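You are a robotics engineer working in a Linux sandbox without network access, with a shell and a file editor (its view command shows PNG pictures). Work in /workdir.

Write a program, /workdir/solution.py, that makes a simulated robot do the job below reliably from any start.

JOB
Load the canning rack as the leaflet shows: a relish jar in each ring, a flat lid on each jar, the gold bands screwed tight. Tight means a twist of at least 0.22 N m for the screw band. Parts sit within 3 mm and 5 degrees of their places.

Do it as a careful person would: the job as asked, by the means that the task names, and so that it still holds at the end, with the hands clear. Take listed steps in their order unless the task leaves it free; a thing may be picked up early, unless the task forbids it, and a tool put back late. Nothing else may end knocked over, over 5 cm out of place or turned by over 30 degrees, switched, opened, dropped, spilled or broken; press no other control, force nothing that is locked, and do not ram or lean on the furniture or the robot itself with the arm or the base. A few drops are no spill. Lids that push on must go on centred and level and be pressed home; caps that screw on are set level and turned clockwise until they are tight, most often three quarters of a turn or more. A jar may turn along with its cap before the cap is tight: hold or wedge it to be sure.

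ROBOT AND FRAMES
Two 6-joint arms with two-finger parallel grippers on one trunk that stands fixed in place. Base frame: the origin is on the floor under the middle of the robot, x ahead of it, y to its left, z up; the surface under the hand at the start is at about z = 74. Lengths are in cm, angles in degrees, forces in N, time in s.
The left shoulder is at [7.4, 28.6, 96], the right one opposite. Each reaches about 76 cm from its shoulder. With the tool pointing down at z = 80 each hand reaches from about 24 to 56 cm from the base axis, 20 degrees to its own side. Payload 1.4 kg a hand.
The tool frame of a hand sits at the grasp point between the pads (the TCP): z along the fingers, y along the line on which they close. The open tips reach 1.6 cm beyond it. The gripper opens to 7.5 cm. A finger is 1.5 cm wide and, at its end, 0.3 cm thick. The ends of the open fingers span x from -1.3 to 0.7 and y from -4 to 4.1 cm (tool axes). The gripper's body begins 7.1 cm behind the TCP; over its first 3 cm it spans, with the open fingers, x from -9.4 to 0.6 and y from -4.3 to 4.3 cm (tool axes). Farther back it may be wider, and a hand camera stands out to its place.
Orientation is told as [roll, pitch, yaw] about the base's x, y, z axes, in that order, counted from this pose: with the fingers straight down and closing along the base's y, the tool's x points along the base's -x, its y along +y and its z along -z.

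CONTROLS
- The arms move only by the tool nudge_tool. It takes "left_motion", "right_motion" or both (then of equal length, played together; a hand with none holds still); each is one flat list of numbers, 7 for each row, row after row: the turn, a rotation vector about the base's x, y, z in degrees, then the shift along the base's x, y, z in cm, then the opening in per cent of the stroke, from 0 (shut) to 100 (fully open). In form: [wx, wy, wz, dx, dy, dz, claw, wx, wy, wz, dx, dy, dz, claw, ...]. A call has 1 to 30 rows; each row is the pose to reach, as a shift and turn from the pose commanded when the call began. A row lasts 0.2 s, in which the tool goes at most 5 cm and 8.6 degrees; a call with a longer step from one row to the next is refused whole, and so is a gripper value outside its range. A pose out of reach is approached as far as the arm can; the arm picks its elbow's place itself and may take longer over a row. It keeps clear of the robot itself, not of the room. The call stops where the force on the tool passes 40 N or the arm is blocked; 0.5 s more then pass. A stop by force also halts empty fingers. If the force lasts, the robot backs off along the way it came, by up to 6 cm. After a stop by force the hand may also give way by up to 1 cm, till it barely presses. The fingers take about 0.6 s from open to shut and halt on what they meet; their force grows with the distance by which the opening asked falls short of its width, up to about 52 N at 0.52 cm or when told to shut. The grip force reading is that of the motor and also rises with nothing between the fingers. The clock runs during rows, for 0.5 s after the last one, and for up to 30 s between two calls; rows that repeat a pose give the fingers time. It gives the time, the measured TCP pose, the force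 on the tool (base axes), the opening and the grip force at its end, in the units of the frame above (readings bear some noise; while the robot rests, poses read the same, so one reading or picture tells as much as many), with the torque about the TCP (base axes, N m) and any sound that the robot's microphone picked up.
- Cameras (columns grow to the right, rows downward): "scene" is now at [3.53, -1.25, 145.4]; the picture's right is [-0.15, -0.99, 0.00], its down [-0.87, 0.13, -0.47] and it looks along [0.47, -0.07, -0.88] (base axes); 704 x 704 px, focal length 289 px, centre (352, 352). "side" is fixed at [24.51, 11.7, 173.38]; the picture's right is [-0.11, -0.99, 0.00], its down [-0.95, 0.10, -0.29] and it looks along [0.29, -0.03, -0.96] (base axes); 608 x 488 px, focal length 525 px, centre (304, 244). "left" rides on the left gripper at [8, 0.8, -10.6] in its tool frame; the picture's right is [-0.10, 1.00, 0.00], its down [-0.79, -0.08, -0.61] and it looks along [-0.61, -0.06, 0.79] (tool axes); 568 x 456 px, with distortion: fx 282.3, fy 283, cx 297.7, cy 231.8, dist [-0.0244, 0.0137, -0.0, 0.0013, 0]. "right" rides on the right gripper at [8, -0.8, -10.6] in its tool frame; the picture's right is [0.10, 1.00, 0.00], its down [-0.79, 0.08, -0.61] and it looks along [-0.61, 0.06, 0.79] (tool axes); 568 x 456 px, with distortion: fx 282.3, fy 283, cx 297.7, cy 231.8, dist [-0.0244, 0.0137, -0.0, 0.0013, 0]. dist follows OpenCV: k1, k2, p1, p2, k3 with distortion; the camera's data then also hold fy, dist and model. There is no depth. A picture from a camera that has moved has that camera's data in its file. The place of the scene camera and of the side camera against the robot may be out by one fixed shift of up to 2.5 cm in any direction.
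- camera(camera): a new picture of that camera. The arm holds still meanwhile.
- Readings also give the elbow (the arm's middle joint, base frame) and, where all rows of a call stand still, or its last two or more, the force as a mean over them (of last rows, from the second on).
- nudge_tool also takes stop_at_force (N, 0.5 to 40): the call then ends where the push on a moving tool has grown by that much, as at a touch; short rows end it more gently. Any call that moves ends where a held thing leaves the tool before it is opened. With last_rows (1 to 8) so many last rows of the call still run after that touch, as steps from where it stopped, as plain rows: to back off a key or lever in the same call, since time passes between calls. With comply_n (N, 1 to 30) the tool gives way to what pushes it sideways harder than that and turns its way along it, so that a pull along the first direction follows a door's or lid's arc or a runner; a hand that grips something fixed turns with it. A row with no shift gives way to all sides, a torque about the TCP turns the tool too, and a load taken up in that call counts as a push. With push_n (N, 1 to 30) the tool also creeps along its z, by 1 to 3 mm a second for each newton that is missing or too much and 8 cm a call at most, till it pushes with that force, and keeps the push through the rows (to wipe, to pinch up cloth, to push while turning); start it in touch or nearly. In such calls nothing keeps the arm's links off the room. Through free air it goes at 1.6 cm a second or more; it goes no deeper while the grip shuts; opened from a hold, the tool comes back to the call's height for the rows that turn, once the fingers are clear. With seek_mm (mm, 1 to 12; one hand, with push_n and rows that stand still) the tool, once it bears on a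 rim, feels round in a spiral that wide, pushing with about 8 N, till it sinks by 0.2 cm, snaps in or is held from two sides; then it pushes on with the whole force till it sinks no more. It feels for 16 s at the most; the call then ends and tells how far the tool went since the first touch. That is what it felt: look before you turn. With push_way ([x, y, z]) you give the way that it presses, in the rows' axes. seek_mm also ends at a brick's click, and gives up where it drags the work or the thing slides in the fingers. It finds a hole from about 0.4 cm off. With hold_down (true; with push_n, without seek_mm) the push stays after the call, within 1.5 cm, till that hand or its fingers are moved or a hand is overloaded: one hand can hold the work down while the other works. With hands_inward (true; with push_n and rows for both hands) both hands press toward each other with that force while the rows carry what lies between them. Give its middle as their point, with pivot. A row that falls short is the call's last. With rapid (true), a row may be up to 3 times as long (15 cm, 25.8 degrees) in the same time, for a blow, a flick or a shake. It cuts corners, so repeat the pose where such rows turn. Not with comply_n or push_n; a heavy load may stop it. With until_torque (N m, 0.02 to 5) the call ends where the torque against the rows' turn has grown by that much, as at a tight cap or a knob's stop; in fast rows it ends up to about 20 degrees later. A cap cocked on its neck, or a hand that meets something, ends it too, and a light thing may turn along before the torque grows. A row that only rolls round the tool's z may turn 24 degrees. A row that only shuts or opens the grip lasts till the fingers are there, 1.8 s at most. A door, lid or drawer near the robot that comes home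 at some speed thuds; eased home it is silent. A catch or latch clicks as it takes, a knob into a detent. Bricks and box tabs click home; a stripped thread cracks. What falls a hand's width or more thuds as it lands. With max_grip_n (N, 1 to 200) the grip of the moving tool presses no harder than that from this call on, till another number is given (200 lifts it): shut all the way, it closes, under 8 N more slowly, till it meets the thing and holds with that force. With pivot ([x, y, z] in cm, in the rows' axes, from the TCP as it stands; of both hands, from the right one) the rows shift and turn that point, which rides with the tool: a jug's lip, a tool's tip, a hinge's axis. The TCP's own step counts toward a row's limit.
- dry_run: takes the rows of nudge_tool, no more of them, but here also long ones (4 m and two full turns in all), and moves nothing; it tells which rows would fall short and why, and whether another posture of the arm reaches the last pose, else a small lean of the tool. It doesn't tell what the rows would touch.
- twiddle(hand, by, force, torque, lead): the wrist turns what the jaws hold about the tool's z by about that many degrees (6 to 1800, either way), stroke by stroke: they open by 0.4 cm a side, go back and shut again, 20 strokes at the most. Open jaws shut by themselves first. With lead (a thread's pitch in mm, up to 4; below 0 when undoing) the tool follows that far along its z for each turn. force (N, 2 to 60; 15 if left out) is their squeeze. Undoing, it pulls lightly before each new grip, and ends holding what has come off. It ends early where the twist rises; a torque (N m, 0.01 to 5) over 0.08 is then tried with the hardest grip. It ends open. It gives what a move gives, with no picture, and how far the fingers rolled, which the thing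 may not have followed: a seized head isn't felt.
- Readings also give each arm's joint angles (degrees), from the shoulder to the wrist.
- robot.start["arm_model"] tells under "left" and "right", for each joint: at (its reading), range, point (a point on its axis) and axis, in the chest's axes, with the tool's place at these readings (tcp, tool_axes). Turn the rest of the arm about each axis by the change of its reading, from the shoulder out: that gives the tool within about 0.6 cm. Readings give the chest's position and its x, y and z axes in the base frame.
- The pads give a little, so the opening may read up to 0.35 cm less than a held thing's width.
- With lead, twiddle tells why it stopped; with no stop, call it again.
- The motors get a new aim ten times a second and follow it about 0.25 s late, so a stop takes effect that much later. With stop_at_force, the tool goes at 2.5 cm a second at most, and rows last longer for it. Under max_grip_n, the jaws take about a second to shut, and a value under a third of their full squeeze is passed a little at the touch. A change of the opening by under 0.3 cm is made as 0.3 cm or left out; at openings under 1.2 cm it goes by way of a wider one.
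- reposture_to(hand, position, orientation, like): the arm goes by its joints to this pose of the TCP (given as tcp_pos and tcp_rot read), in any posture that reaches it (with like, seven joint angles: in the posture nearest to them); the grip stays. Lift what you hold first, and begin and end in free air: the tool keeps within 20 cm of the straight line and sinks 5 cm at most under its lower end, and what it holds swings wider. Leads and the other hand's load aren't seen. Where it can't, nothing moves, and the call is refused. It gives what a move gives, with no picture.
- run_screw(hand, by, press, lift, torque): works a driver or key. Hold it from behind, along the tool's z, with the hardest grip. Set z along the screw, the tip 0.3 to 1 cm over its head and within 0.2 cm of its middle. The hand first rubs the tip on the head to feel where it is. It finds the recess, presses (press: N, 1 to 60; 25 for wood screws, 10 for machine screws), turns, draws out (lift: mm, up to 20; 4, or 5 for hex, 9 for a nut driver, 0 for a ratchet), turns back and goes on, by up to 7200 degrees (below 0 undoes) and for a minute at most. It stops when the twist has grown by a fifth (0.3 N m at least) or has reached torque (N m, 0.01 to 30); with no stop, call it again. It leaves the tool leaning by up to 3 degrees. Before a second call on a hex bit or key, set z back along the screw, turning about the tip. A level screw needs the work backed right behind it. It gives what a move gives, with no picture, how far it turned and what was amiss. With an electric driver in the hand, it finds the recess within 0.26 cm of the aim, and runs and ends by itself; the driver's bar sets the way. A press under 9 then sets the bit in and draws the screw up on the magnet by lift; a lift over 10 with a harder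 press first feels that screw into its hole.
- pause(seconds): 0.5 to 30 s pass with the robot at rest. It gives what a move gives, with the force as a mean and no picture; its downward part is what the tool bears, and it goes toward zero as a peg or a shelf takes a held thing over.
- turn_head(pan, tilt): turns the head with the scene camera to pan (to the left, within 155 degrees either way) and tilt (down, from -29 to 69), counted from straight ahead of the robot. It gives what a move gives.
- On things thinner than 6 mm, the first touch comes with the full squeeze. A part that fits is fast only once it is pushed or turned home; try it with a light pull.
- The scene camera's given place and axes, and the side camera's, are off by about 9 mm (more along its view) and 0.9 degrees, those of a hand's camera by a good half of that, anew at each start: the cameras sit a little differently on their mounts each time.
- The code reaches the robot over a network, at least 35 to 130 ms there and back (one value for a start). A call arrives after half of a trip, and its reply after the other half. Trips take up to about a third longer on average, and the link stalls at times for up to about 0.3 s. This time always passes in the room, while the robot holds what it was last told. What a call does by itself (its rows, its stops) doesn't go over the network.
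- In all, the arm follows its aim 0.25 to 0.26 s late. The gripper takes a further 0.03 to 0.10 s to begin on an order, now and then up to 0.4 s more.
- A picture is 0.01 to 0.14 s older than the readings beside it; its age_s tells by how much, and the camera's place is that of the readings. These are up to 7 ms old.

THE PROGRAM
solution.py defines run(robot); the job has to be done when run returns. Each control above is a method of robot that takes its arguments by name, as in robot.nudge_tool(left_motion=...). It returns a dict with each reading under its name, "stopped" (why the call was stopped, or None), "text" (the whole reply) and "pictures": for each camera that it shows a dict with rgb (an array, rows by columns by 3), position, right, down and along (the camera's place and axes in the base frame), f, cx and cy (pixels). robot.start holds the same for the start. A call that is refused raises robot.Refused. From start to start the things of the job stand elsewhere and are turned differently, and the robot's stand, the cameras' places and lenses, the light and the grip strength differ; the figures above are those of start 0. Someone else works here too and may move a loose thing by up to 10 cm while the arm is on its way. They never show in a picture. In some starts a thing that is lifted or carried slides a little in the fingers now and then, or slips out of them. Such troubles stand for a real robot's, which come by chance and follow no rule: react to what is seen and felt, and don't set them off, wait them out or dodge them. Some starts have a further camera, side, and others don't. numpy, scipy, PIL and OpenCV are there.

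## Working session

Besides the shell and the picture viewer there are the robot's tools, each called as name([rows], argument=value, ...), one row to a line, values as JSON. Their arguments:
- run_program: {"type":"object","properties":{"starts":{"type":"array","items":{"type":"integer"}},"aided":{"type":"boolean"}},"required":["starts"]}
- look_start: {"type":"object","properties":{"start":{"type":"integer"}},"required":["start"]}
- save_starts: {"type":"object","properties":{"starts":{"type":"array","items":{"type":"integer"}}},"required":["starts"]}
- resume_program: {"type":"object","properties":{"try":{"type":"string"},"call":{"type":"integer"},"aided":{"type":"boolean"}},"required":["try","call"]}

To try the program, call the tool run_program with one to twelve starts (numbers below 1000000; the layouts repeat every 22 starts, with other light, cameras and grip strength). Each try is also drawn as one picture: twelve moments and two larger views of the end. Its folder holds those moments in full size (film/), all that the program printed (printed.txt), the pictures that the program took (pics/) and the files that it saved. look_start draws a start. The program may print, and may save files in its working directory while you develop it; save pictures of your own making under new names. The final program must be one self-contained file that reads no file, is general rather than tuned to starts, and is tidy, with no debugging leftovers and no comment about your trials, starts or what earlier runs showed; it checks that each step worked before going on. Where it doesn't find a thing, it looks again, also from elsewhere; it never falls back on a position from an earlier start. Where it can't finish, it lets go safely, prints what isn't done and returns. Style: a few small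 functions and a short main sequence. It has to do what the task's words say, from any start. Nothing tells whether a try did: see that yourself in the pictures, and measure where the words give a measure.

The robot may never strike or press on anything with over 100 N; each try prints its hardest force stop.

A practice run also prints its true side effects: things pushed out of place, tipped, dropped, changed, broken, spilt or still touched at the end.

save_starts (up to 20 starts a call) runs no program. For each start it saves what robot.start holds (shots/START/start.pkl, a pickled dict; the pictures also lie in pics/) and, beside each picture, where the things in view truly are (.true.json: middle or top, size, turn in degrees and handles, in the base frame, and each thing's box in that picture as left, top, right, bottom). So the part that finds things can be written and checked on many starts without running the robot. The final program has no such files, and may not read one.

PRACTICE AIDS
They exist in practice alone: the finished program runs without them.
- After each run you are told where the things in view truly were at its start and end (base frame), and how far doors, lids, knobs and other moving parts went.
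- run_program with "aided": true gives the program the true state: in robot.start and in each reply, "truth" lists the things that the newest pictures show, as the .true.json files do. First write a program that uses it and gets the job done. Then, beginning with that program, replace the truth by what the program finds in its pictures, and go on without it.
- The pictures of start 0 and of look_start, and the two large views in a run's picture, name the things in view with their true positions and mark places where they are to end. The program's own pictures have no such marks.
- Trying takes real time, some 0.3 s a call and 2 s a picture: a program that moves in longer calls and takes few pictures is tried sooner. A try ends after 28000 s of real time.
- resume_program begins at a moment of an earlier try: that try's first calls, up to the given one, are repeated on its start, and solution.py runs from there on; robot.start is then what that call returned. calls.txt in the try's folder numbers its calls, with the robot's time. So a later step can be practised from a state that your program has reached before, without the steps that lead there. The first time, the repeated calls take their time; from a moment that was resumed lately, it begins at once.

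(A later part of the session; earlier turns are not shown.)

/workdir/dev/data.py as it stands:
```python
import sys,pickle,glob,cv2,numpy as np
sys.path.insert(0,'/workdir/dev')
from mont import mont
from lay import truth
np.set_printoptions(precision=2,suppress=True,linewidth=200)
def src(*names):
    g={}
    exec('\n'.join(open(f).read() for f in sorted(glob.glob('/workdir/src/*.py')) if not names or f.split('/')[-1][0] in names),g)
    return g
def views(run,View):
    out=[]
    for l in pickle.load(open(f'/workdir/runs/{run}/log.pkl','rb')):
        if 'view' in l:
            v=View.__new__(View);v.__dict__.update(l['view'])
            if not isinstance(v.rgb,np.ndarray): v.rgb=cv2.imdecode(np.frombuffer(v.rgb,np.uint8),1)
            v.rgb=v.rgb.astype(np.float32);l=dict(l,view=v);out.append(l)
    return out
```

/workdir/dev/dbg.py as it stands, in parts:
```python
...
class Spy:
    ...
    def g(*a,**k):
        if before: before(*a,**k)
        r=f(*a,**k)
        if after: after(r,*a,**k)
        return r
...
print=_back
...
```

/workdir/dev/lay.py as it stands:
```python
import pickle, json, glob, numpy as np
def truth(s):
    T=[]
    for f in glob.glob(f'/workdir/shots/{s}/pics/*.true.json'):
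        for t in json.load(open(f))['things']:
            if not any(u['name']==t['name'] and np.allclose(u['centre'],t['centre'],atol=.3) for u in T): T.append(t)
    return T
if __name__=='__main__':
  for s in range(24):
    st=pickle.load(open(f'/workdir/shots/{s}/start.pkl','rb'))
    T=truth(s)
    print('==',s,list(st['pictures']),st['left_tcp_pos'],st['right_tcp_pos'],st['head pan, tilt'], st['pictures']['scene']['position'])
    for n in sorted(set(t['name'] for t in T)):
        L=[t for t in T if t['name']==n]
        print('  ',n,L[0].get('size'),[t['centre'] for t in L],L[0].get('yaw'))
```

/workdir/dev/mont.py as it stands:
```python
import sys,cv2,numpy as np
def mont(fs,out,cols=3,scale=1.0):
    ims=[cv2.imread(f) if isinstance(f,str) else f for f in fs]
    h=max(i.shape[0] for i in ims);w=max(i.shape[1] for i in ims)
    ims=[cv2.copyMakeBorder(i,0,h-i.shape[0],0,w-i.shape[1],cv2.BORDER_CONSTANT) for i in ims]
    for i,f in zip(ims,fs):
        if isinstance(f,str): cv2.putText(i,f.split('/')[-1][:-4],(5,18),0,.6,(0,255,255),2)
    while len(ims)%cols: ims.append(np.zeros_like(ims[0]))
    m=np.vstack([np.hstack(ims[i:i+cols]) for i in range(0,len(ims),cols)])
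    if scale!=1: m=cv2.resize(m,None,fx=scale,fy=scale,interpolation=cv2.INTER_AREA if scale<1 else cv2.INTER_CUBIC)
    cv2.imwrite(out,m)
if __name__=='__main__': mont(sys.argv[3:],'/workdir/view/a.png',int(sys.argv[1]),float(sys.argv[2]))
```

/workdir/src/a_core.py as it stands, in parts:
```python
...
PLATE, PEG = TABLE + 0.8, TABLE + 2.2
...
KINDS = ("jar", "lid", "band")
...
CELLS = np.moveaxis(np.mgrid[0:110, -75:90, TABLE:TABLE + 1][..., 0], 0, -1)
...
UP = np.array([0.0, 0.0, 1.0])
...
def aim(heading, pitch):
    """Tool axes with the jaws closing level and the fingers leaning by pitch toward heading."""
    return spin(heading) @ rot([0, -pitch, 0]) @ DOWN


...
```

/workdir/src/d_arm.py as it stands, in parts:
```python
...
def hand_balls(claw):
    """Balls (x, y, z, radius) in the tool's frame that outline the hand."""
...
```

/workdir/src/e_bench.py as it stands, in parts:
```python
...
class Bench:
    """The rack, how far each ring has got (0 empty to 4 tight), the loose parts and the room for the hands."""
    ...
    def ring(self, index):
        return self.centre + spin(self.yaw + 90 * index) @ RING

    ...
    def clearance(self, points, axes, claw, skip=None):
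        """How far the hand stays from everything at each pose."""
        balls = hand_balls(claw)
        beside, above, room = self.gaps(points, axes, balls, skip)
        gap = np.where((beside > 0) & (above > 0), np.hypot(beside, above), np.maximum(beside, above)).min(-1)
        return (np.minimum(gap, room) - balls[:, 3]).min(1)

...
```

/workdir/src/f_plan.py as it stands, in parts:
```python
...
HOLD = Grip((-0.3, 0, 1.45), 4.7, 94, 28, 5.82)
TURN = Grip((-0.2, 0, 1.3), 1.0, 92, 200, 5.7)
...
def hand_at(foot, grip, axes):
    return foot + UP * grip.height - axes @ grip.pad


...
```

```bash
cd /workdir; cat > dev/t50.py <<'E'
from data import *
globals().update(src())
b=Bench.__new__(Bench);b.centre=np.array([50,0,PLATE]);b.yaw=0;b.held=[3]*4;b.loose={k:[] for k in KINDS};b.pegs=[];b.room=np.full(CELLS.shape[:2],30.)
foot=b.ring(0);H=np.arange(-180,180,10)
print('   ',''.join(f'{h:5d}' for h in H))
for name,g,z,ps in(('hold',HOLD,0,(45,54,58,63,68,72)),('hold5.3',HOLD._replace(height=5.2),0,(58,63,68,72)),('turn',TURN,6.7,(-30,-15,0,30,40,50,55,60,65))):
    print(name)
    for p in ps:
        ax=aim(H+225,p);print(f'{p:3d}',''.join(f'{c:5.1f}' for c in b.clearance(hand_at(foot+UP*z,g,ax),ax,g.claw,foot)))
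def balls(g,z,h,p,claw):
    ax=aim(h,p);B=hand_balls(claw);return hand_at(UP*z,g,ax)+B[:,:3]@ax.T,B[:,3]
print('hand-hand, by heading difference');H=np.arange(0,181,15);print('      ',''.join(f'{h:5d}' for h in H))
for low in(54,58,63,68):
    A,ra=balls(HOLD,0,0,low,80)
    for high in(-40,-30,-20,-10,0,40,50,55,60,65):
        o=''
        for h in H:
            B,rb=balls(TURN,6.7,h,high,92);o+=f'{(np.linalg.norm(A[:,None]-B,axis=2)-ra[:,None]-rb).min():5.1f}'
        print(low,f'{high:3d}',o)
E
cd dev; python3 t50.py
```

```text
     -180 -170 -160 -150 -140 -130 -120 -110 -100  -90  -80  -70  -60  -50  -40  -30  -20  -10    0   10   20   30   40   50   60   70   80   90  100  110  120  130  140  150  160  170
hold
 45  -2.5 -1.5  0.7  1.1  1.1  1.1  1.1  0.7  0.3 -0.1  0.0  0.7  1.1  1.1  1.1  1.1  1.1  1.1  1.1  1.1  1.1  1.1  1.1  1.1  1.1  0.7  0.0 -0.1  0.3  0.7  1.1  1.1  1.1  1.1  0.7 -1.5
 54  -2.4 -1.3 -0.1  0.1  0.4  0.4  0.1 -0.1 -0.6 -0.6 -0.4  0.8  1.0  1.0  1.0  1.0  1.0  1.0  1.0  1.0  1.0  1.0  1.0  1.0  1.0  0.8 -0.4 -0.6 -0.6 -0.1  0.1  0.4 -0.8 -1.3 -0.9 -1.3
 58  -2.4 -1.3 -0.5 -0.1  0.4  0.4 -0.1 -0.5 -0.9 -1.0 -0.3  0.8  1.0  1.0  1.0  1.0  1.0  1.0  1.0  1.0  1.0  1.0  1.0  1.0  1.0  0.8 -0.3 -1.0 -0.9 -0.5 -0.1  0.4 -1.0 -2.0 -1.0 -1.3
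 63  -2.8 -1.9 -1.0 -0.7 -0.1 -0.1 -0.7 -1.0 -1.1 -1.3 -0.3  0.9  0.9  0.9  0.9  0.9  0.9  0.9  0.9  0.9  0.9  0.9  0.9  0.9  0.9  0.9 -0.3 -1.3 -1.1 -1.0 -0.7 -0.1 -1.0 -1.9 -1.0 -1.9
 68  -3.3 -2.1 -1.4 -1.2 -0.9 -0.9 -1.2 -1.4 -1.7 -1.6 -0.3  0.1  0.1  0.1  0.1  0.1  0.1  0.1  0.1  0.1  0.1  0.1  0.1  0.1  0.1  0.1 -0.3 -1.6 -1.7 -1.4 -1.2 -0.9 -0.9 -1.6 -1.4 -2.1
 72  -3.6 -2.3 -2.0 -2.0 -1.9 -1.5 -1.5 -1.9 -2.2 -1.6 -1.0 -1.0 -1.0 -1.0 -1.0 -1.0 -1.0 -1.0 -1.0 -1.0 -1.0 -1.0 -1.0 -1.0 -1.0 -1.0 -1.0 -1.6 -2.2 -1.9 -1.5 -1.5 -1.9 -2.0 -2.0 -2.3
hold5.3
 58  -2.4 -1.3 -0.1 -0.0  0.5  0.5 -0.0 -0.1 -0.5 -0.5 -0.3  0.8  1.5  1.5  1.5  1.5  1.5  1.5  1.5  1.5  1.5  1.5  1.5  1.5  1.5  0.8 -0.3 -0.5 -0.5 -0.1 -0.0  0.5 -1.0 -1.9 -1.0 -1.3
 63  -2.8 -1.7 -0.6 -0.3  0.2  0.2 -0.3 -0.6 -1.0 -1.0 -0.3  0.9  1.4  1.4  1.4  1.4  1.4  1.4  1.4  1.4  1.4  1.4  1.4  1.4  1.4  0.9 -0.3 -1.0 -1.0 -0.6 -0.3  0.2 -1.0 -1.9 -0.9 -1.7
 68  -3.1 -2.1 -1.2 -0.9 -0.4 -0.4 -0.9 -1.2 -1.3 -1.3 -0.3  0.6  0.6  0.6  0.6  0.6  0.6  0.6  0.6  0.6  0.6  0.6  0.6  0.6  0.6  0.6 -0.3 -1.3 -1.3 -1.2 -0.9 -0.4 -0.9 -1.6 -1.2 -2.1
 72  -3.6 -2.3 -1.5 -1.5 -1.5 -1.0 -1.3 -1.4 -1.7 -1.6 -0.5 -0.5 -0.5 -0.5 -0.5 -0.5 -0.5 -0.5 -0.5 -0.5 -0.5 -0.5 -0.5 -0.5 -0.5 -0.5 -0.5 -1.6 -1.7 -1.4 -1.3 -1.0 -1.5 -1.5 -1.5 -2.3
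turn
-30   3.7  3.2  2.9  2.8  2.7  2.6  2.1  1.5  1.2  1.0  0.8  0.8  0.8  0.8  0.8  0.8  0.8  0.8  1.0  0.8  0.8  0.8  0.8  0.8  0.8  0.8  0.8  1.0  1.2  1.5  2.1  2.6  2.7  2.8  2.9  3.2
-15   3.7  3.2  2.9  2.7  2.7  2.6  2.3  2.1  2.0  2.2  2.5  2.8  2.7  2.7  2.6  2.3  2.1  2.0  2.2  2.0  2.1  2.3  2.6  2.7  2.7  2.8  2.5  2.2  2.0  2.1  2.3  2.6  2.7  2.7  2.9  3.2
  0   3.6  3.1  2.7  2.6  2.6  2.6  2.5  2.5  2.7  3.0  3.1  2.7  2.6  2.6  2.6  2.5  2.5  2.7  3.0  2.7  2.5  2.5  2.6  2.6  2.6  2.7  3.1  3.0  2.7  2.5  2.5  2.6  2.6  2.6  2.7  3.1
 30   2.7  2.3  2.2  2.3  2.5  2.7  2.8  3.1  3.2  2.7  2.3  2.2  2.3  2.5  2.7  2.8  3.1  3.5  3.8  3.5  3.1  2.8  2.7  2.5  2.3  2.2  2.3  2.7  3.2  3.1  2.8  2.7  2.5  2.3  2.2  2.3
 40   1.8  1.8  1.9  2.1  2.5  2.7  2.9  3.2  2.6  2.2  2.0  1.9  2.1  2.5  2.7  2.9  3.2  3.6  3.8  3.6  3.2  2.9  2.7  2.5  2.1  1.9  2.0  2.2  2.6  3.2  2.9  2.7  2.5  2.1  1.9  1.8
 50  -0.9 -0.8  0.9  2.0  1.6  1.6  2.2  2.5  2.0  1.7  1.5  1.6  2.0  2.5  2.7  2.9  3.2  3.7  3.8  3.6  3.2  2.9  2.7  2.5  2.0  1.6  1.5  1.7  2.0  2.5  2.2  1.6  1.6  2.0  0.9 -0.8
 55  -2.3 -1.4  0.7  1.9  1.5  1.5  2.2  2.1  1.6  1.4  1.3  1.4  1.9  2.5  2.8  3.0  3.2  3.7  3.7  3.6  3.2  3.0  2.8  2.5  1.9  1.4  1.3  1.4  1.6  2.1  2.2  1.5  1.5  1.4  0.7 -1.4
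 60  -2.6 -1.5  0.7  1.9  1.3  1.3  2.0  1.6  1.2  1.0  1.0  1.3  1.9  2.5  2.8  3.0  3.2  3.7  3.7  3.6  3.2  3.0  2.8  2.5  1.9  1.3  1.0  1.0  1.2  1.6  2.0  1.3  0.2  0.0  0.3 -1.5
 65  -2.8 -1.6  0.6  1.4  1.0  1.0  1.4  1.2  0.9  0.6  0.7  1.1  1.8  2.5  2.8  3.0  3.2  3.7  3.6  3.6  3.2  3.0  2.8  2.5  1.8  1.1  0.7  0.6  0.9  1.2  1.4  1.0 -0.8 -1.3 -0.6 -1.6
hand-hand, by heading difference
           0   15   30   45   60   75   90  105  120  135  150  165  180
54 -40   0.3  0.3  0.4  0.4  0.5  0.7 -0.3 -0.3 -1.7 -2.0 -3.1 -4.0 -7.4
54 -30   0.3  0.3  0.4  0.3  0.0 -0.6 -0.5 -1.1 -2.0 -2.1 -3.1 -4.4 -6.9
54 -20   0.4  0.2  0.3  0.2 -0.1 -0.7 -0.6 -1.4 -1.0 -2.0 -3.1 -3.7 -4.9
54 -10   0.4  0.2  0.3 -0.3 -0.8 -0.9 -1.1 -1.1 -1.2 -1.8 -2.9 -2.5 -2.7
54   0  -2.1 -1.2 -0.5 -1.1 -0.7 -1.1 -0.9 -0.9 -1.1 -1.3 -2.8 -3.4 -3.0
54  40  -3.7 -2.5 -3.1 -2.1 -1.2 -0.8 -0.7 -0.9 -0.4 -0.1 -0.4  0.0 -0.1
54  50  -4.1 -3.0 -3.2 -2.0 -1.2 -0.6 -0.7 -0.3 -0.0 -0.4  0.2  0.1  0.6
54  55  -5.7 -3.9 -3.3 -2.0 -0.6 -0.8 -0.5  0.1 -0.3  0.2  0.3  0.3  0.6
54  60  -7.4 -4.4 -3.3 -1.8 -0.6 -0.9 -0.2 -0.2 -0.2  0.4  0.3  0.3  0.6
54  65  -7.1 -4.4 -3.3 -1.6 -1.2 -0.9  0.2 -0.4 -0.0  0.4  0.4  0.3  0.7
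58 -40   0.5  0.2  0.4  0.3  0.4  0.8 -0.1 -0.3 -1.5 -1.7 -2.9 -4.1 -7.4
58 -30   0.4  0.2  0.2  0.3  0.3 -0.2 -0.4 -0.9 -1.3 -1.6 -3.2 -3.9 -6.1
58 -20   0.4  0.2  0.1  0.4  0.1 -0.5 -0.6 -0.8 -0.6 -1.5 -3.2 -3.0 -3.9
58 -10   0.4  0.3  0.2  0.2 -0.3 -1.0 -0.7 -0.9 -1.1 -1.5 -2.8 -3.2 -3.2
58   0  -0.9 -0.2  0.2 -0.6 -0.9 -1.2 -0.8 -1.1 -1.0 -1.3 -2.7 -2.5 -2.2
58  40  -3.7 -1.9 -2.7 -1.6 -0.8 -0.8 -1.0 -0.5 -0.1 -0.0 -0.3  0.2  0.4
58  50  -3.4 -2.5 -2.8 -1.6 -1.1 -0.6 -0.7 -0.3 -0.0 -0.4  0.2  0.2  0.8
58  55  -4.2 -3.0 -3.0 -1.5 -0.8 -0.3 -0.4 -0.0 -0.3  0.0  0.2  0.2  0.8
58  60  -5.9 -3.8 -3.1 -1.5 -0.2 -0.2  0.1 -0.1 -0.1  0.4  0.2  0.2  0.8
58  65  -7.3 -4.2 -3.1 -1.3 -0.4 -0.2 -0.4 -0.4  0.3  0.2  0.2  0.2  0.8
63 -40   0.7  0.3  0.2  0.3  0.2  0.5 -0.2 -0.3 -0.8 -1.0 -2.6 -3.9 -6.7
63 -30   0.7  0.2  0.3  0.3  0.3 -0.2 -0.1 -0.7 -0.4 -1.0 -2.7 -3.3 -4.8
63 -20   0.7  0.3  0.2  0.2  0.4 -0.1 -0.4 -1.1 -1.2 -1.1 -2.5 -2.7 -2.6
63 -10   0.5  0.3  0.3  0.2  0.2 -0.0 -0.3 -1.0 -1.3 -1.4 -2.5 -3.2 -3.0
63   0   0.4  0.3  0.4  0.2  0.0 -0.4 -0.3 -0.8 -1.0 -1.7 -2.5 -1.8 -1.0
63  40  -3.8 -1.3 -1.7 -1.9 -0.7 -0.9 -0.6  0.0  0.1 -0.3 -0.1  0.3  1.0
63  50  -3.5 -2.2 -2.7 -1.4 -0.6 -0.8 -0.4  0.1 -0.3  0.2  0.1  0.3  1.0
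63  55  -3.5 -2.3 -2.5 -1.4 -0.5 -0.9 -0.1 -0.4 -0.1  0.3  0.1  0.3  1.0
63  60  -4.2 -2.7 -2.7 -1.0 -0.4 -0.5  0.1 -0.1  0.1  0.2  0.2  0.3  1.0
63  65  -5.7 -3.5 -2.7 -0.9 -0.2 -0.1 -0.0 -0.4  0.2  0.2  0.1  0.3  1.0
68 -40   1.0  0.4  0.4  0.2  0.3  0.4  0.2 -0.3 -1.0 -0.4 -2.5 -3.4 -5.6
68 -30   1.0  0.2  0.3  0.1  0.3  0.4  0.0 -0.5 -1.1 -1.0 -2.4 -2.5 -3.5
68 -20   0.9  0.1  0.3  0.2  0.2  0.2 -0.1 -0.5 -1.1 -1.2 -1.9 -3.3 -3.1
68 -10   0.7  0.2  0.3  0.3  0.3 -0.2 -0.3 -0.5 -1.0 -1.0 -2.9 -2.1 -1.8
68   0   0.6  0.3  0.3  0.3 -0.2 -0.3 -0.3 -0.2 -0.5 -1.3 -1.9 -1.4 -0.5
68  40  -4.0 -1.1 -0.7 -1.4 -1.1 -0.6 -0.3 -0.0 -0.0  0.2  0.3  0.6  1.2
68  50  -3.5 -1.4 -1.9 -1.4 -1.2 -0.6 -0.1  0.2  0.3  0.3  0.2  0.5  1.2
68  55  -3.7 -2.0 -2.3 -1.2 -0.8 -0.6 -0.1  0.2  0.4  0.2  0.3  0.5  1.2
68  60  -3.6 -2.1 -2.2 -1.2 -0.9 -0.3  0.1  0.1  0.4  0.3  0.3  0.5  1.3
68  65  -4.1 -2.5 -2.4 -0.8 -0.6 -0.5 -0.3  0.3  0.2  0.4  0.2  0.4  1.2
```

```bash
cd /workdir; ls runs | sed 's/_start.*//' | uniq -c | tr '\n' ' '; ls -lt --time-style=+%H:%M dev/e*.py dev/x*.py | awk '{print $6,$7}' | tr '\n' ' '; grep -l "push_n" dev/*.py runs/*/solution.py | tr '\n' ' '
```

```text
      1 003       1 004       1 005       4 006       1 007       1 008       1 009       1 010       1 011       1 012       1 013       1 014       1 015       6 016       3 017       3 018       2 019       2 020       3 021       1 022       1 023       1 024       2 025       5 026       1 027       1 028      10 029      12 030      12 031       8 032       3 033       3 034       1 035 09:17 dev/exp2.py 08:46 dev/exp1.py 06:40 dev/x1.py 06:06 dev/x_dry.py 05:59 dev/x_stretch.py 04:56 dev/ed.py 04:09 dev/e12.py 03:44 dev/e11.py 03:33 dev/e10.py 03:29 dev/e9.py 03:20 dev/e8.py 03:14 dev/e7.py 03:08 dev/e6.py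 03:02 dev/e5.py 02:56 dev/e4.py 02:50 dev/e3.py 02:46 dev/e2.py 02:44 dev/e1.py dev/x1.py runs/027_start0/solution.py runs/028_start7/solution.py 
```

```bash
cd /workdir; cat dev/x1.py | cut -c1-260; for r in 027_start0 028_start7; do tail -40 runs/$r/out.txt | cut -c1-220; done
```

```text
def peek(arm,tag,ring):
    v=arm.look();LOG[-1]['tag']=tag;LOG[-1]['ring']=ring;log(f'  {tag}#{v.index} z{arm.pose[0][2]:.2f} miss{arm.pose[0]-arm.goal[0]}',stack(ring));return v
def true_off(kind,ring):
    b=STATE['bench'];return (true_of(kind,b.ring(ring)+UP*8)['foot']-true_of('jar',b.ring(ring))['foot'])*[1,1,0]
def seat_lid(arm,bench,ring,plan):
    for h in (plan.heading-60,plan.heading-30,plan.heading):
        foot=bring_over(arm,bench,ring,plan._replace(heading=h))
        lower(arm,foot,1.2);peek(arm,'lidlow',ring)
    arm.rise(-.6,speed=2,rest=2);arm.settle(.04);peek(arm,'lidlow2',ring)
    arm.rise(-.5,speed=2,rest=2);peek(arm,'liddown',ring)
    arm.jaws(RIM.claw);peek(arm,'lidopen',ring)
    let_go(arm,RIM.claw);peek(arm,'lidback',ring)
_seat_band=seat_band
def seat_band(arm,bench,ring,plan):
    for h in (plan.heading-60,plan.heading-30,plan.heading):
        foot=bring_over(arm,bench,ring,plan._replace(heading=h))
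        lower(arm,foot,2.3);peek(arm,'bandlow',ring)
    for k,off in enumerate(circle(4)*.4):
        arm.move(arm.goal[0]-true_off('band',ring)+off,speed=2,rest=2);arm.settle(.04);top=arm.goal[0]
        arm.rise(-1.0,speed=2,rest=2);peek(arm,'banddown',ring)
        if (k+sum(bench.held))%2:
            r=arm.robot.nudge_tool(**{arm.name+'_motion':[0,0,0,0,0,0,0]*3},seek_mm=6,push_n=5,push_way=[0,0,-1]);arm.take(r);peek(arm,'seek',ring)
            arm.sent,arm.goal,arm.trim=arm.read,arm.pose,np.zeros(6);arm.rise(2,speed=3)
        else:
            c,A=arm.goal;t=np.linspace(0,1,80)
            arm.follow([(c+spin(1440*s)@[.8*s,0,0],A) for s in t]+[(c,A)],speed=1.5,press=4,rest=2);peek(arm,'spiral',ring)
        arm.move(top,speed=3,rest=2);arm.settle(.04);peek(arm,'bandlow',ring)
    arm.move(arm.goal[0]-true_off('band',ring),speed=2,rest=2);arm.settle(.04)
    arm.rise(-1.0,speed=2,rest=2);arm.move(arm.goal[0],press=4,rest=3);peek(arm,'bandin',ring)
    let_go(arm,BAND.claw);peek(arm,'bandback',ring)
    if bench.held.count(3)==1: raise SystemError('done')
def experiment(head,arms,b):
    if STATE['call']!=457: return
    f=Arm.follow
    def follow(a,path,**k):
        if k.get('speed')==3 and len(path)>5:
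            for i in range(0,len(path),2):
                f(a,path[i:i+2],**k);v=a.look();t=true_of('rack',UP)
                log('  slide',a.goal[0],round(heading_of(a.goal[1])),'miss',a.pose[0]-a.goal[0],rotvec(a.pose[1]@a.goal[1].T),'w',a.width,a.reply[a.name+'_wrist_force'],a.twist,t and (t['foot'],t['yaw'],t['tilt']))
        else: f(a,path,**k)
    Arm.follow=follow
    globals()['MAX_TROUBLE']=0
  File "solution.py", line 1273, in run
    load_next(head, arms, bench)
    ~~~~~~~~~^^^^^^^^^^^^^^^^^^^
  File "solution.py", line 1326, in g
    r=f(*a,**k)
  File "solution.py", line 1151, in load_next
    {"jar": seat_jar, "lid": seat_lid, "band": seat_band}[kind](arm, bench, ring, seat)
    ~~~~~~~~~~~~~~~~~~~~~~~~~~~~~~~~~~~~~~~~~~~~~~~~~~~~~~~~~~~^^^^^^^^^^^^^^^^^^^^^^^^
  File "solution.py", line 1426, in seat_band
    arm.move(top,speed=3,rest=2);arm.settle(.04);peek(arm,'bandlow',ring)
                                 ~~~~~~~~~~^^^^^
  File "solution.py", line 541, in settle
    raise Trouble(f"something holds the {self.name} hand back")
<run_path>.Trouble: something holds the right hand back

During handling of the above exception, another exception occurred:

Traceback (most recent call last):
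  File "solution.py", line 1383, in run
    robot=Spy(robot);_run(robot)
                     ~~~~^^^^^^^
  File "solution.py", line 1281, in run
    back_off(arms, bench)
    ~~~~~~~~^^^^^^^^^^^^^
  File "solution.py", line 1326, in g
    r=f(*a,**k)
  File "solution.py", line 1261, in back_off
    set_down(arm, bench)
    ~~~~~~~~^^^^^^^^^^^^
  File "solution.py", line 1037, in set_down
    arm.settle(0.2)
    ~~~~~~~~~~^^^^^
  File "solution.py", line 541, in settle
    raise Trouble(f"something holds the {self.name} hand back")
<run_path>.Trouble: something holds the right hand back
462 END 0 2  jar [0.23 0.13 0.  ] y88 t0 lid [ 0.2 -0.1  0.1] y-62 t3 rack [49.  -2.7] -163
462 END 1 2  jar [ 0.27 -0.07  0.  ] y160 t0 lid [ 0.  0. -0.] y-76 t0 rack [49.  -2.7] -163
462 END 2 2  jar [ 0.17 -0.23  0.  ] y26 t0 lid [ 0.   0.1 -0. ] y-119 t0 rack [49.  -2.7] -163
462 END 3 2  jar [ 0.63 -0.63  0.6 ] y-155 t20 lid [ 0.6 -1.2  0.4] y-114 t20 band [ 1.  -1.1  1.1] y-165 t23 rack [49.  -2.7] -163
462 real 406
  File "solution.py", line 1326, in g
    r=f(*a,**k)
  File "solution.py", line 1234, in tighten_next
    return slide_rack(arms, bench, *place_to_tighten(arms, bench, farthest))
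  File "solution.py", line 1206, in slide_rack
    arm.follow([(hand_at(stop.handle(end), HANDLE, axes), axes) for stop, axes in zip(route, turns)][1:], speed=3, rest=2)
    ~~~~~~~~~~^^^^^^^^^^^^^^^^^^^^^^^^^^^^^^^^^^^^^^^^^^^^^^^^^^^^^^^^^^^^^^^^^^^^^^^^^^^^^^^^^^^^^^^^^^^^^^^^^^^^^^^^^^^^
  File "solution.py", line 1437, in follow
    f(a,path[i:i+2],**k);v=a.look();t=true_of('rack',UP)
    ~^^^^^^^^^^^^^^^^^^^
  File "solution.py", line 1326, in g
    r=f(*a,**k)
  File "solution.py", line 521, in follow
    self.send(list(zip(rows + outward * np.minimum(inverse(self.side, rows, turns)[1] - 0.25, 0)[:, None], turns)))
    ~~~~~~~~~^^^^^^^^^^^^^^^^^^^^^^^^^^^^^^^^^^^^^^^^^^^^^^^^^^^^^^^^^^^^^^^^^^^^^^^^^^^^^^^^^^^^^^^^^^^^^^^^^^^^^^
  File "solution.py", line 503, in send
    raise Trouble(f"the {self.name} arm stopped: {self.reply['stopped'] or 'out of reach'}")
<run_path>.Trouble: the left arm stopped: stopped in row 7 (left hand): the held thing left the tool; the commanded pose is now the measured one

During handling of the above exception, another exception occurred:

Traceback (most recent call last):
  File "solution.py", line 1383, in run
    robot=Spy(robot);_run(robot)
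                     ~~~~^^^^^^^
  File "solution.py", line 1281, in run
    back_off(arms, bench)
    ~~~~~~~~^^^^^^^^^^^^^
  File "solution.py", line 1325, in g
    if before: before(*a,**k)
               ~~~~~~^^^^^^^^
  File "solution.py", line 1372, in _back
    if STATE['n']>MAX_TROUBLE: raise SystemError('too much trouble')
                               ^^^^^^^^^^^^^^^^^^^^^^^^^^^^^^^^^^^^^
SystemError: too much trouble
475 END 0 3  jar [-0.04 -0.17  0.  ] y53 t0 lid [ 0.1  0.  -0. ] y109 t0 band [0.  0.  0.1] y39 t0 rack [39.7 30.8] -145
475 END 1 3  jar [ 0.17 -0.04  0.  ] y161 t0 lid [ 0.  0. -0.] y116 t0 band [0. 0. 0.] y5 t0 rack [39.7 30.8] -145
475 END 2 3  jar [-0.16 -0.03  0.  ] y-169 t0 lid [ 0.  0. -0.] y132 t0 band [0. 0. 0.] y-151 t0 rack [39.7 30.8] -145
475 END 3 3  jar [-0.07 -0.06  0.  ] y27 t0 lid [ 0.  0. -0.] y123 t0 band [0. 0. 0.] y-7 t0 rack [39.7 30.8] -145
475 real 50
```

```bash
cd /workdir; grep -a "banddown\|seek\|spiral\|bandlow\|bandin" runs/027_start0/out.txt | cut -c1-250; grep -n "press\|torque" dev/e[4-9].py dev/e1[0-2].py | cut -c1-220 | head -30
```

```text
412   bandlow#51 z85.84 miss[0.06 0.03 0.1 ]  jar [0.33 0.03 0.  ] y-140 t0 lid [0.  0.2 0.1] y-86 t3 band [0.3 0.4 2.5] y151 t0 rack [48.4 -1.1] -157
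424   bandlow#53 z85.62 miss[ 0.04 -0.03 -0.07]  jar [0.33 0.03 0.  ] y-140 t0 lid [0.  0.2 0.1] y-86 t3 band [0.2 0.4 2.2] y-179 t0 rack [48.4 -1.1] -157
433   bandlow#55 z85.28 miss[ 0.02 -0.03 -0.05]  jar [0.33 0.03 0.  ] y-140 t0 lid [0.  0.2 0.1] y-86 t3 band [0.2 0.6 1.8] y-149 t0 rack [48.4 -1.1] -157
437   banddown#56 z84.69 miss[ 0.07 -0.09  0.35]  jar [0.33 0.03 0.  ] y-140 t0 lid [-0.1  0.  -0. ] y-88 t0 band [0.4 0.1 1.3] y-149 t0 rack [48.4 -1.1] -157
440   spiral#57 z84.53 miss[-0.27 -0.21  0.19]  jar [ 0.03 -0.17  0.  ] y-139 t0 lid [ 0.1  0.  -0. ] y-87 t0 band [0.5 0.1 1.2] y-149 t0 rack [48.4 -1.1] -157
446   bandlow#58 z85.59 miss[0.09 0.07 0.25]  jar [ 0.03 -0.17  0.  ] y-139 t0 lid [-0.1 -0.1 -0. ] y-87 t0 band [0.8 0.3 2.2] y-149 t1 rack [48.4 -1.1] -157
453   banddown#59 z84.94 miss[0.1  0.14 0.61]  jar [ 0.03 -0.17  0.  ] y-139 t0 lid [-0.1 -0.1 -0. ] y-87 t0 band [0.1 0.4 1.6] y-149 t1 rack [48.4 -1.1] -157
455   seek#60 z84.13 miss[ 0.52  0.44 -0.2 ]  jar [0.23 0.13 0.  ] y-139 t0 lid [ 0.   0.1 -0. ] y-88 t0 band [0.2 0.7 1.1] y-150 t7 rack [48.4 -1.1] -157
    arm.move(top,speed=3,rest=2);arm.settle(.04);peek(arm,'bandlow',ring)
dev/e7.py:17:            a.move(a.goal[0]-UP*1.0,rest=1);state(a,'press')
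dev/e8.py:30:            a.send([loaded(a,*a.goal,f) for f in np.linspace(F0,F,4)[1:]]+[loaded(a,*a.goal,F)]*3);F0=F;state(a,f'press {F}');raw(a,'press')
```

```bash
cd /workdir; sed -n 20,36p dev/e8.py | cut -c1-260; for r in 010 011 012 013; do echo == $r; ls runs/${r}_start*/; done | head -50; grep -a -l "press 1" runs/0[01]*/out.txt runs/0[01]*/printed.txt
```

```text
def run(robot):
    try:
        a=Arm(robot,'left');a.error,a.mount,a.sent,a.goal,j=pickle.load(open('/workdir/runs/010_start1/st.pkl','rb'));a.claw=0
        a.move(a.goal[0]+UP*1.0,rest=1);state(a,'relax')
        a.move(claw=100,rest=2);c,j=truth_of(a,'screw band',j,'open')
        g,G=a.goal;R=aim(az_of(a,j)+70,15);g=c+UP*.1-R@[0,0,1.]
        a.move(g+UP*.2,spin(80)@G);a.move(g,R,rest=1);a.settle();state(a,'back');raw(a,'back')
        a.move(claw=0,rest=4,max_grip_n=200);state(a,'shut');truth_of(a,'screw band',j,'shut')
        F0=0
        for F in (0,5,10,15,20,25,30):
            a.send([loaded(a,*a.goal,f) for f in np.linspace(F0,F,4)[1:]]+[loaded(a,*a.goal,F)]*3);F0=F;state(a,f'press {F}');raw(a,'press')
            g,G=a.goal;P=[(j+spin(-t)@(g-j),spin(-t)@G) for t in (4,8,12,16,20,20,20,20)];a.goal=P[-1]
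            a.send([loaded(a,*x,F) for x in P]);state(a,f'turn {F}');raw(a,'turn');truth_of(a,'screw band',j,'turn')
        a.send([loaded(a,*a.goal,f) for f in np.linspace(F0,0,8)[1:]]);state(a,'relax');truth_of(a,'screw band',j,'relax')
        pickle.dump((a.error,a.mount,a.sent,a.goal,j),open('st.pkl','wb'))
    finally: dump()
def az_of(a,p): return np.degrees(np.arctan2(p[1]-30*a.side,p[0]-6))
== 010
calls.txt
film
film.png
log.pkl
out.txt
pics
printed.txt
solution.py
st.pkl
== 011
calls.txt
film
film.png
log.pkl
out.txt
pics
printed.txt
solution.py
st.pkl
== 012
calls.txt
film
film.png
log.pkl
out.txt
pics
printed.txt
solution.py
== 013
calls.txt
film
film.png
log.pkl
out.txt
pics
printed.txt
solution.py
runs/011_start1/out.txt
```

```bash
cd /workdir; cut -c1-200 runs/011_start1/out.txt | tail -48
```

```text
relax t=257.0 l p[33.29  8.32 83.31] e[-0.17 -0.08  0.04] r[-0.1 -0.5  0.1] f[-1.4  1.1 -0.1] m[-0.03  0.04  0.01] w5.7 
    open screw band [33.3, 8.2, 82.2] 58.0 0 | jar [33.3, 8.2, 78.7] -88.0 0 | rack [38.5, 12.9, 76.6] -92.0
back t=268.1 l p[33.1   8.06 83.24] e[ 0.02 -0.01 -0.02] r[-0.   0.3  0.1] f[ 0.  -0.9 -0.8] m[0.01 0.03 0.  ] w7.49 
      dq [ 0.14 -0.05  0.11  0.31 -0.94 -0.18] tau [-0.25  0.22  0.   -0.11 -0.13  0.03] grip 0.2
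shut t=269.7 l p[33.07  8.07 83.21] e[-0.01  0.   -0.05] r[-0.   0.3 -0. ] f[-0.8  0.3 -0.2] m[ 0.05  0.02 -0.02] w5.7 
    shut screw band [33.2, 8.3, 82.2] 58.0 0 | jar [33.3, 8.2, 78.7] -88.0 0 | rack [38.5, 12.9, 76.6] -92.0
press 0 t=271.7 l p[33.07  8.07 83.21] e[-0.01  0.   -0.05] r[-0.   0.3 -0. ] f[ 0.5 -1.   0.2] m[0.04 0.04 0.02] w5.7 
      dq [ 0.07  0.2  -0.17  0.16 -0.18 -0.1 ] tau [-0.15 -0.13 -0.35 -0.19 -0.08  0.06] grip 60.0
turn 0 t=273.9 l p[33.01  8.1  83.2 ] e[-0.04 -0.05 -0.06] r[0.1 0.2 0.2] f[ 2.8 -1.3  0.1] m[0.05 0.01 0.03] w5.7 
      dq [-0.07  0.27 -0.25  0.27 -0.02  0.28] tau [ 0.27 -0.37 -1.09 -0.7   0.15  0.1 ] grip 60.0
    turn screw band [33.2, 8.2, 82.2] 38.0 0 | jar [33.3, 8.2, 78.7] -108.0 0 | rack [38.5, 12.9, 76.6] -92.0
press 5 t=276.0 l p[33.01  8.16 83.2 ] e[-0.04  0.01 -0.06] r[0.1 0.2 0.3] f[0.2 0.2 4.7] m[0.09 0.04 0.02] w5.7 
      dq [ 0.01 -0.96 -0.93  0.3  -0.16  0.26] tau [ 0.12 -1.44 -0.95  0.09  0.07 -0.01] grip 59.8
turn 5 t=278.3 l p[32.98  8.24 83.18] e[-0.06 -0.   -0.09] r[0.4 0.2 0.5] f[ 0.3 -1.   3.5] m[0.12 0.04 0.05] w5.7 
      dq [-0.17 -0.85 -1.06  0.34  0.23  0.65] tau [-0.16 -1.14 -0.98 -0.1  -0.04  0.07] grip 59.9
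    turn screw band [33.3, 8.3, 82.2] 19.0 0 | jar [33.3, 8.2, 78.7] -128.0 0 | rack [38.5, 12.9, 76.6] -92.0
press 10 t=280.3 l p[33.    8.29 83.15] e[-0.05  0.05 -0.12] r[0.4 0.2 0.3] f[-0.1 -1.2  9. ] m[0.19 0.03 0.03] w5.7 
      dq [-0.1  -2.02 -1.76  0.16  0.05  0.38] tau [-0.32 -2.86 -2.08 -0.03 -0.07  0.04] grip 60.3
turn 10 t=282.6 l p[33.07  8.35 83.13] e[-0.01  0.02 -0.13] r[ 0.6 -0.   0.5] f[ 1.  -1.3  8.9] m[ 0.   -0.01  0.04] w5.7 
      dq [-0.22 -1.93 -1.85 -0.02  0.38  0.65] tau [-0.11 -3.09 -2.57 -0.42 -0.09  0.07] grip 60.0
    turn screw band [33.3, 8.2, 82.2] -2.0 0 | jar [33.3, 8.2, 78.7] -148.0 0 | rack [38.5, 12.9, 76.6] -92.0
press 15 t=284.7 l p[33.08  8.43 83.09] e[ 0.    0.11 -0.18] r[ 0.5 -0.2  0.4] f[-2.6  1.8 14.6] m[ 0.07 -0.13  0.08] w5.7 
      dq [-0.12 -3.27 -2.25 -0.57  0.24  0.48] tau [ 0.03 -4.38 -2.13  0.65  0.08  0.04] grip 59.9
turn 15 t=287.0 l p[33.19  8.32 83.09] e[ 0.07 -0.07 -0.18] r[ 0.3 -0.3  0.8] f[-0.4 -0.3 13.7] m[ 0.02 -0.11  0.09] w5.7 
      dq [-0.26 -3.15 -2.4  -0.79  0.29  1.09] tau [-0.08 -4.51 -3.08 -0.1  -0.03  0.11] grip 59.5
    turn screw band [33.4, 8.1, 82.2] -21.0 0 | jar [33.4, 8.1, 78.7] -167.0 0 | rack [38.5, 12.9, 76.6] -92.0
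press 20 t=289.0 l p[33.22  8.37 83.07] e[ 0.09 -0.02 -0.2 ] r[ 0.4 -0.3  0.5] f[-0.4 -1.  19.2] m[-0.02 -0.1   0.12] w5.7 
      dq [-0.18 -4.31 -3.16 -0.93  0.07  0.78] tau [-0.24 -6.36 -4.47 -0.25 -0.18  0.17] grip 59.8
turn 20 t=291.4 l p[33.36  8.25 83.09] e[ 0.15 -0.19 -0.17] r[ 0.1 -0.4  0.9] f[-1.6  0.4 17.4] m[-0.25 -0.14  0.12] w5.7 
      dq [-0.28 -4.25 -3.27 -0.91  0.04  1.39] tau [-0.1  -5.75 -3.56  0.06 -0.28  0.19] grip 59.7
    turn screw band [33.5, 8.0, 82.2] -41.0 0 | jar [33.5, 8.0, 78.7] 174.0 0 | rack [38.5, 12.9, 76.6] -92.0
press 25 t=293.4 l p[33.33  8.3  83.05] e[ 0.12 -0.14 -0.21] r[ 0.2 -0.5  0.7] f[-0.4 -0.4 23.6] m[-0.2   0.05  0.05] w5.7 
      dq [-0.3  -5.49 -3.83 -1.1  -0.08  1.19] tau [-0.14 -7.76 -5.29 -0.13 -0.37  0.14] grip 59.7
turn 25 t=295.7 l p[33.43  8.28 83.07] e[ 0.14 -0.18 -0.2 ] r[-0.1 -0.5  1.1] f[-1.3  1.  22.8] m[-0.23 -0.01  0.15] w5.7 
      dq [-0.21 -5.63 -3.6  -0.78 -0.35  1.76] tau [ 0.15 -7.38 -4.54  0.27 -0.27  0.25] grip 58.9
    turn screw band [33.6, 8.0, 82.2] -60.0 0 | jar [33.6, 8.0, 78.7] 155.0 0 | rack [38.5, 12.9, 76.6] -92.0
press 30 t=297.7 l p[33.18  8.51 82.63] e[-0.11  0.05 -0.64] r[0.5 0.1 0.9] f[ 0.5 -0.2 26.4] m[-0.16  0.1   0.04] w5.7 
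      dq [-0.19 -6.28 -4.04 -0.65 -0.45  1.57] tau [ 0.09 -8.61 -5.86 -0.03 -0.28  0.11] grip 59.9
turn 30 t=300.0 l p[33.25  8.48 82.61] e[-0.13  0.03 -0.66] r[0.4 0.2 1.3] f[-0.9 -0.2 27.7] m[-0.12  0.1   0.1 ] w5.7 
      dq [-0.18 -6.34 -3.83  0.23 -0.65  2.06] tau [-0.14 -8.88 -5.56  0.45 -0.41  0.23] grip 60.3
    turn screw band [33.6, 8.0, 82.2] -80.0 0 | jar [33.6, 8.0, 78.7] 136.0 0 | rack [38.5, 12.9, 76.6] -92.0
relax t=302.4 l p[33.45  8.21 83.19] e[ 0.06 -0.23 -0.07] r[-0.4 -0.4  0.3] f[ 1.6 -0.6  0.1] m[-0.08 -0.02  0.06] w5.7 
    relax screw band [33.4, 8.1, 82.2] -81.0 0 | jar [33.5, 8.1, 78.7] 135.0 0 | rack [38.5, 12.9, 76.6] -92.0
NoneType: None
```

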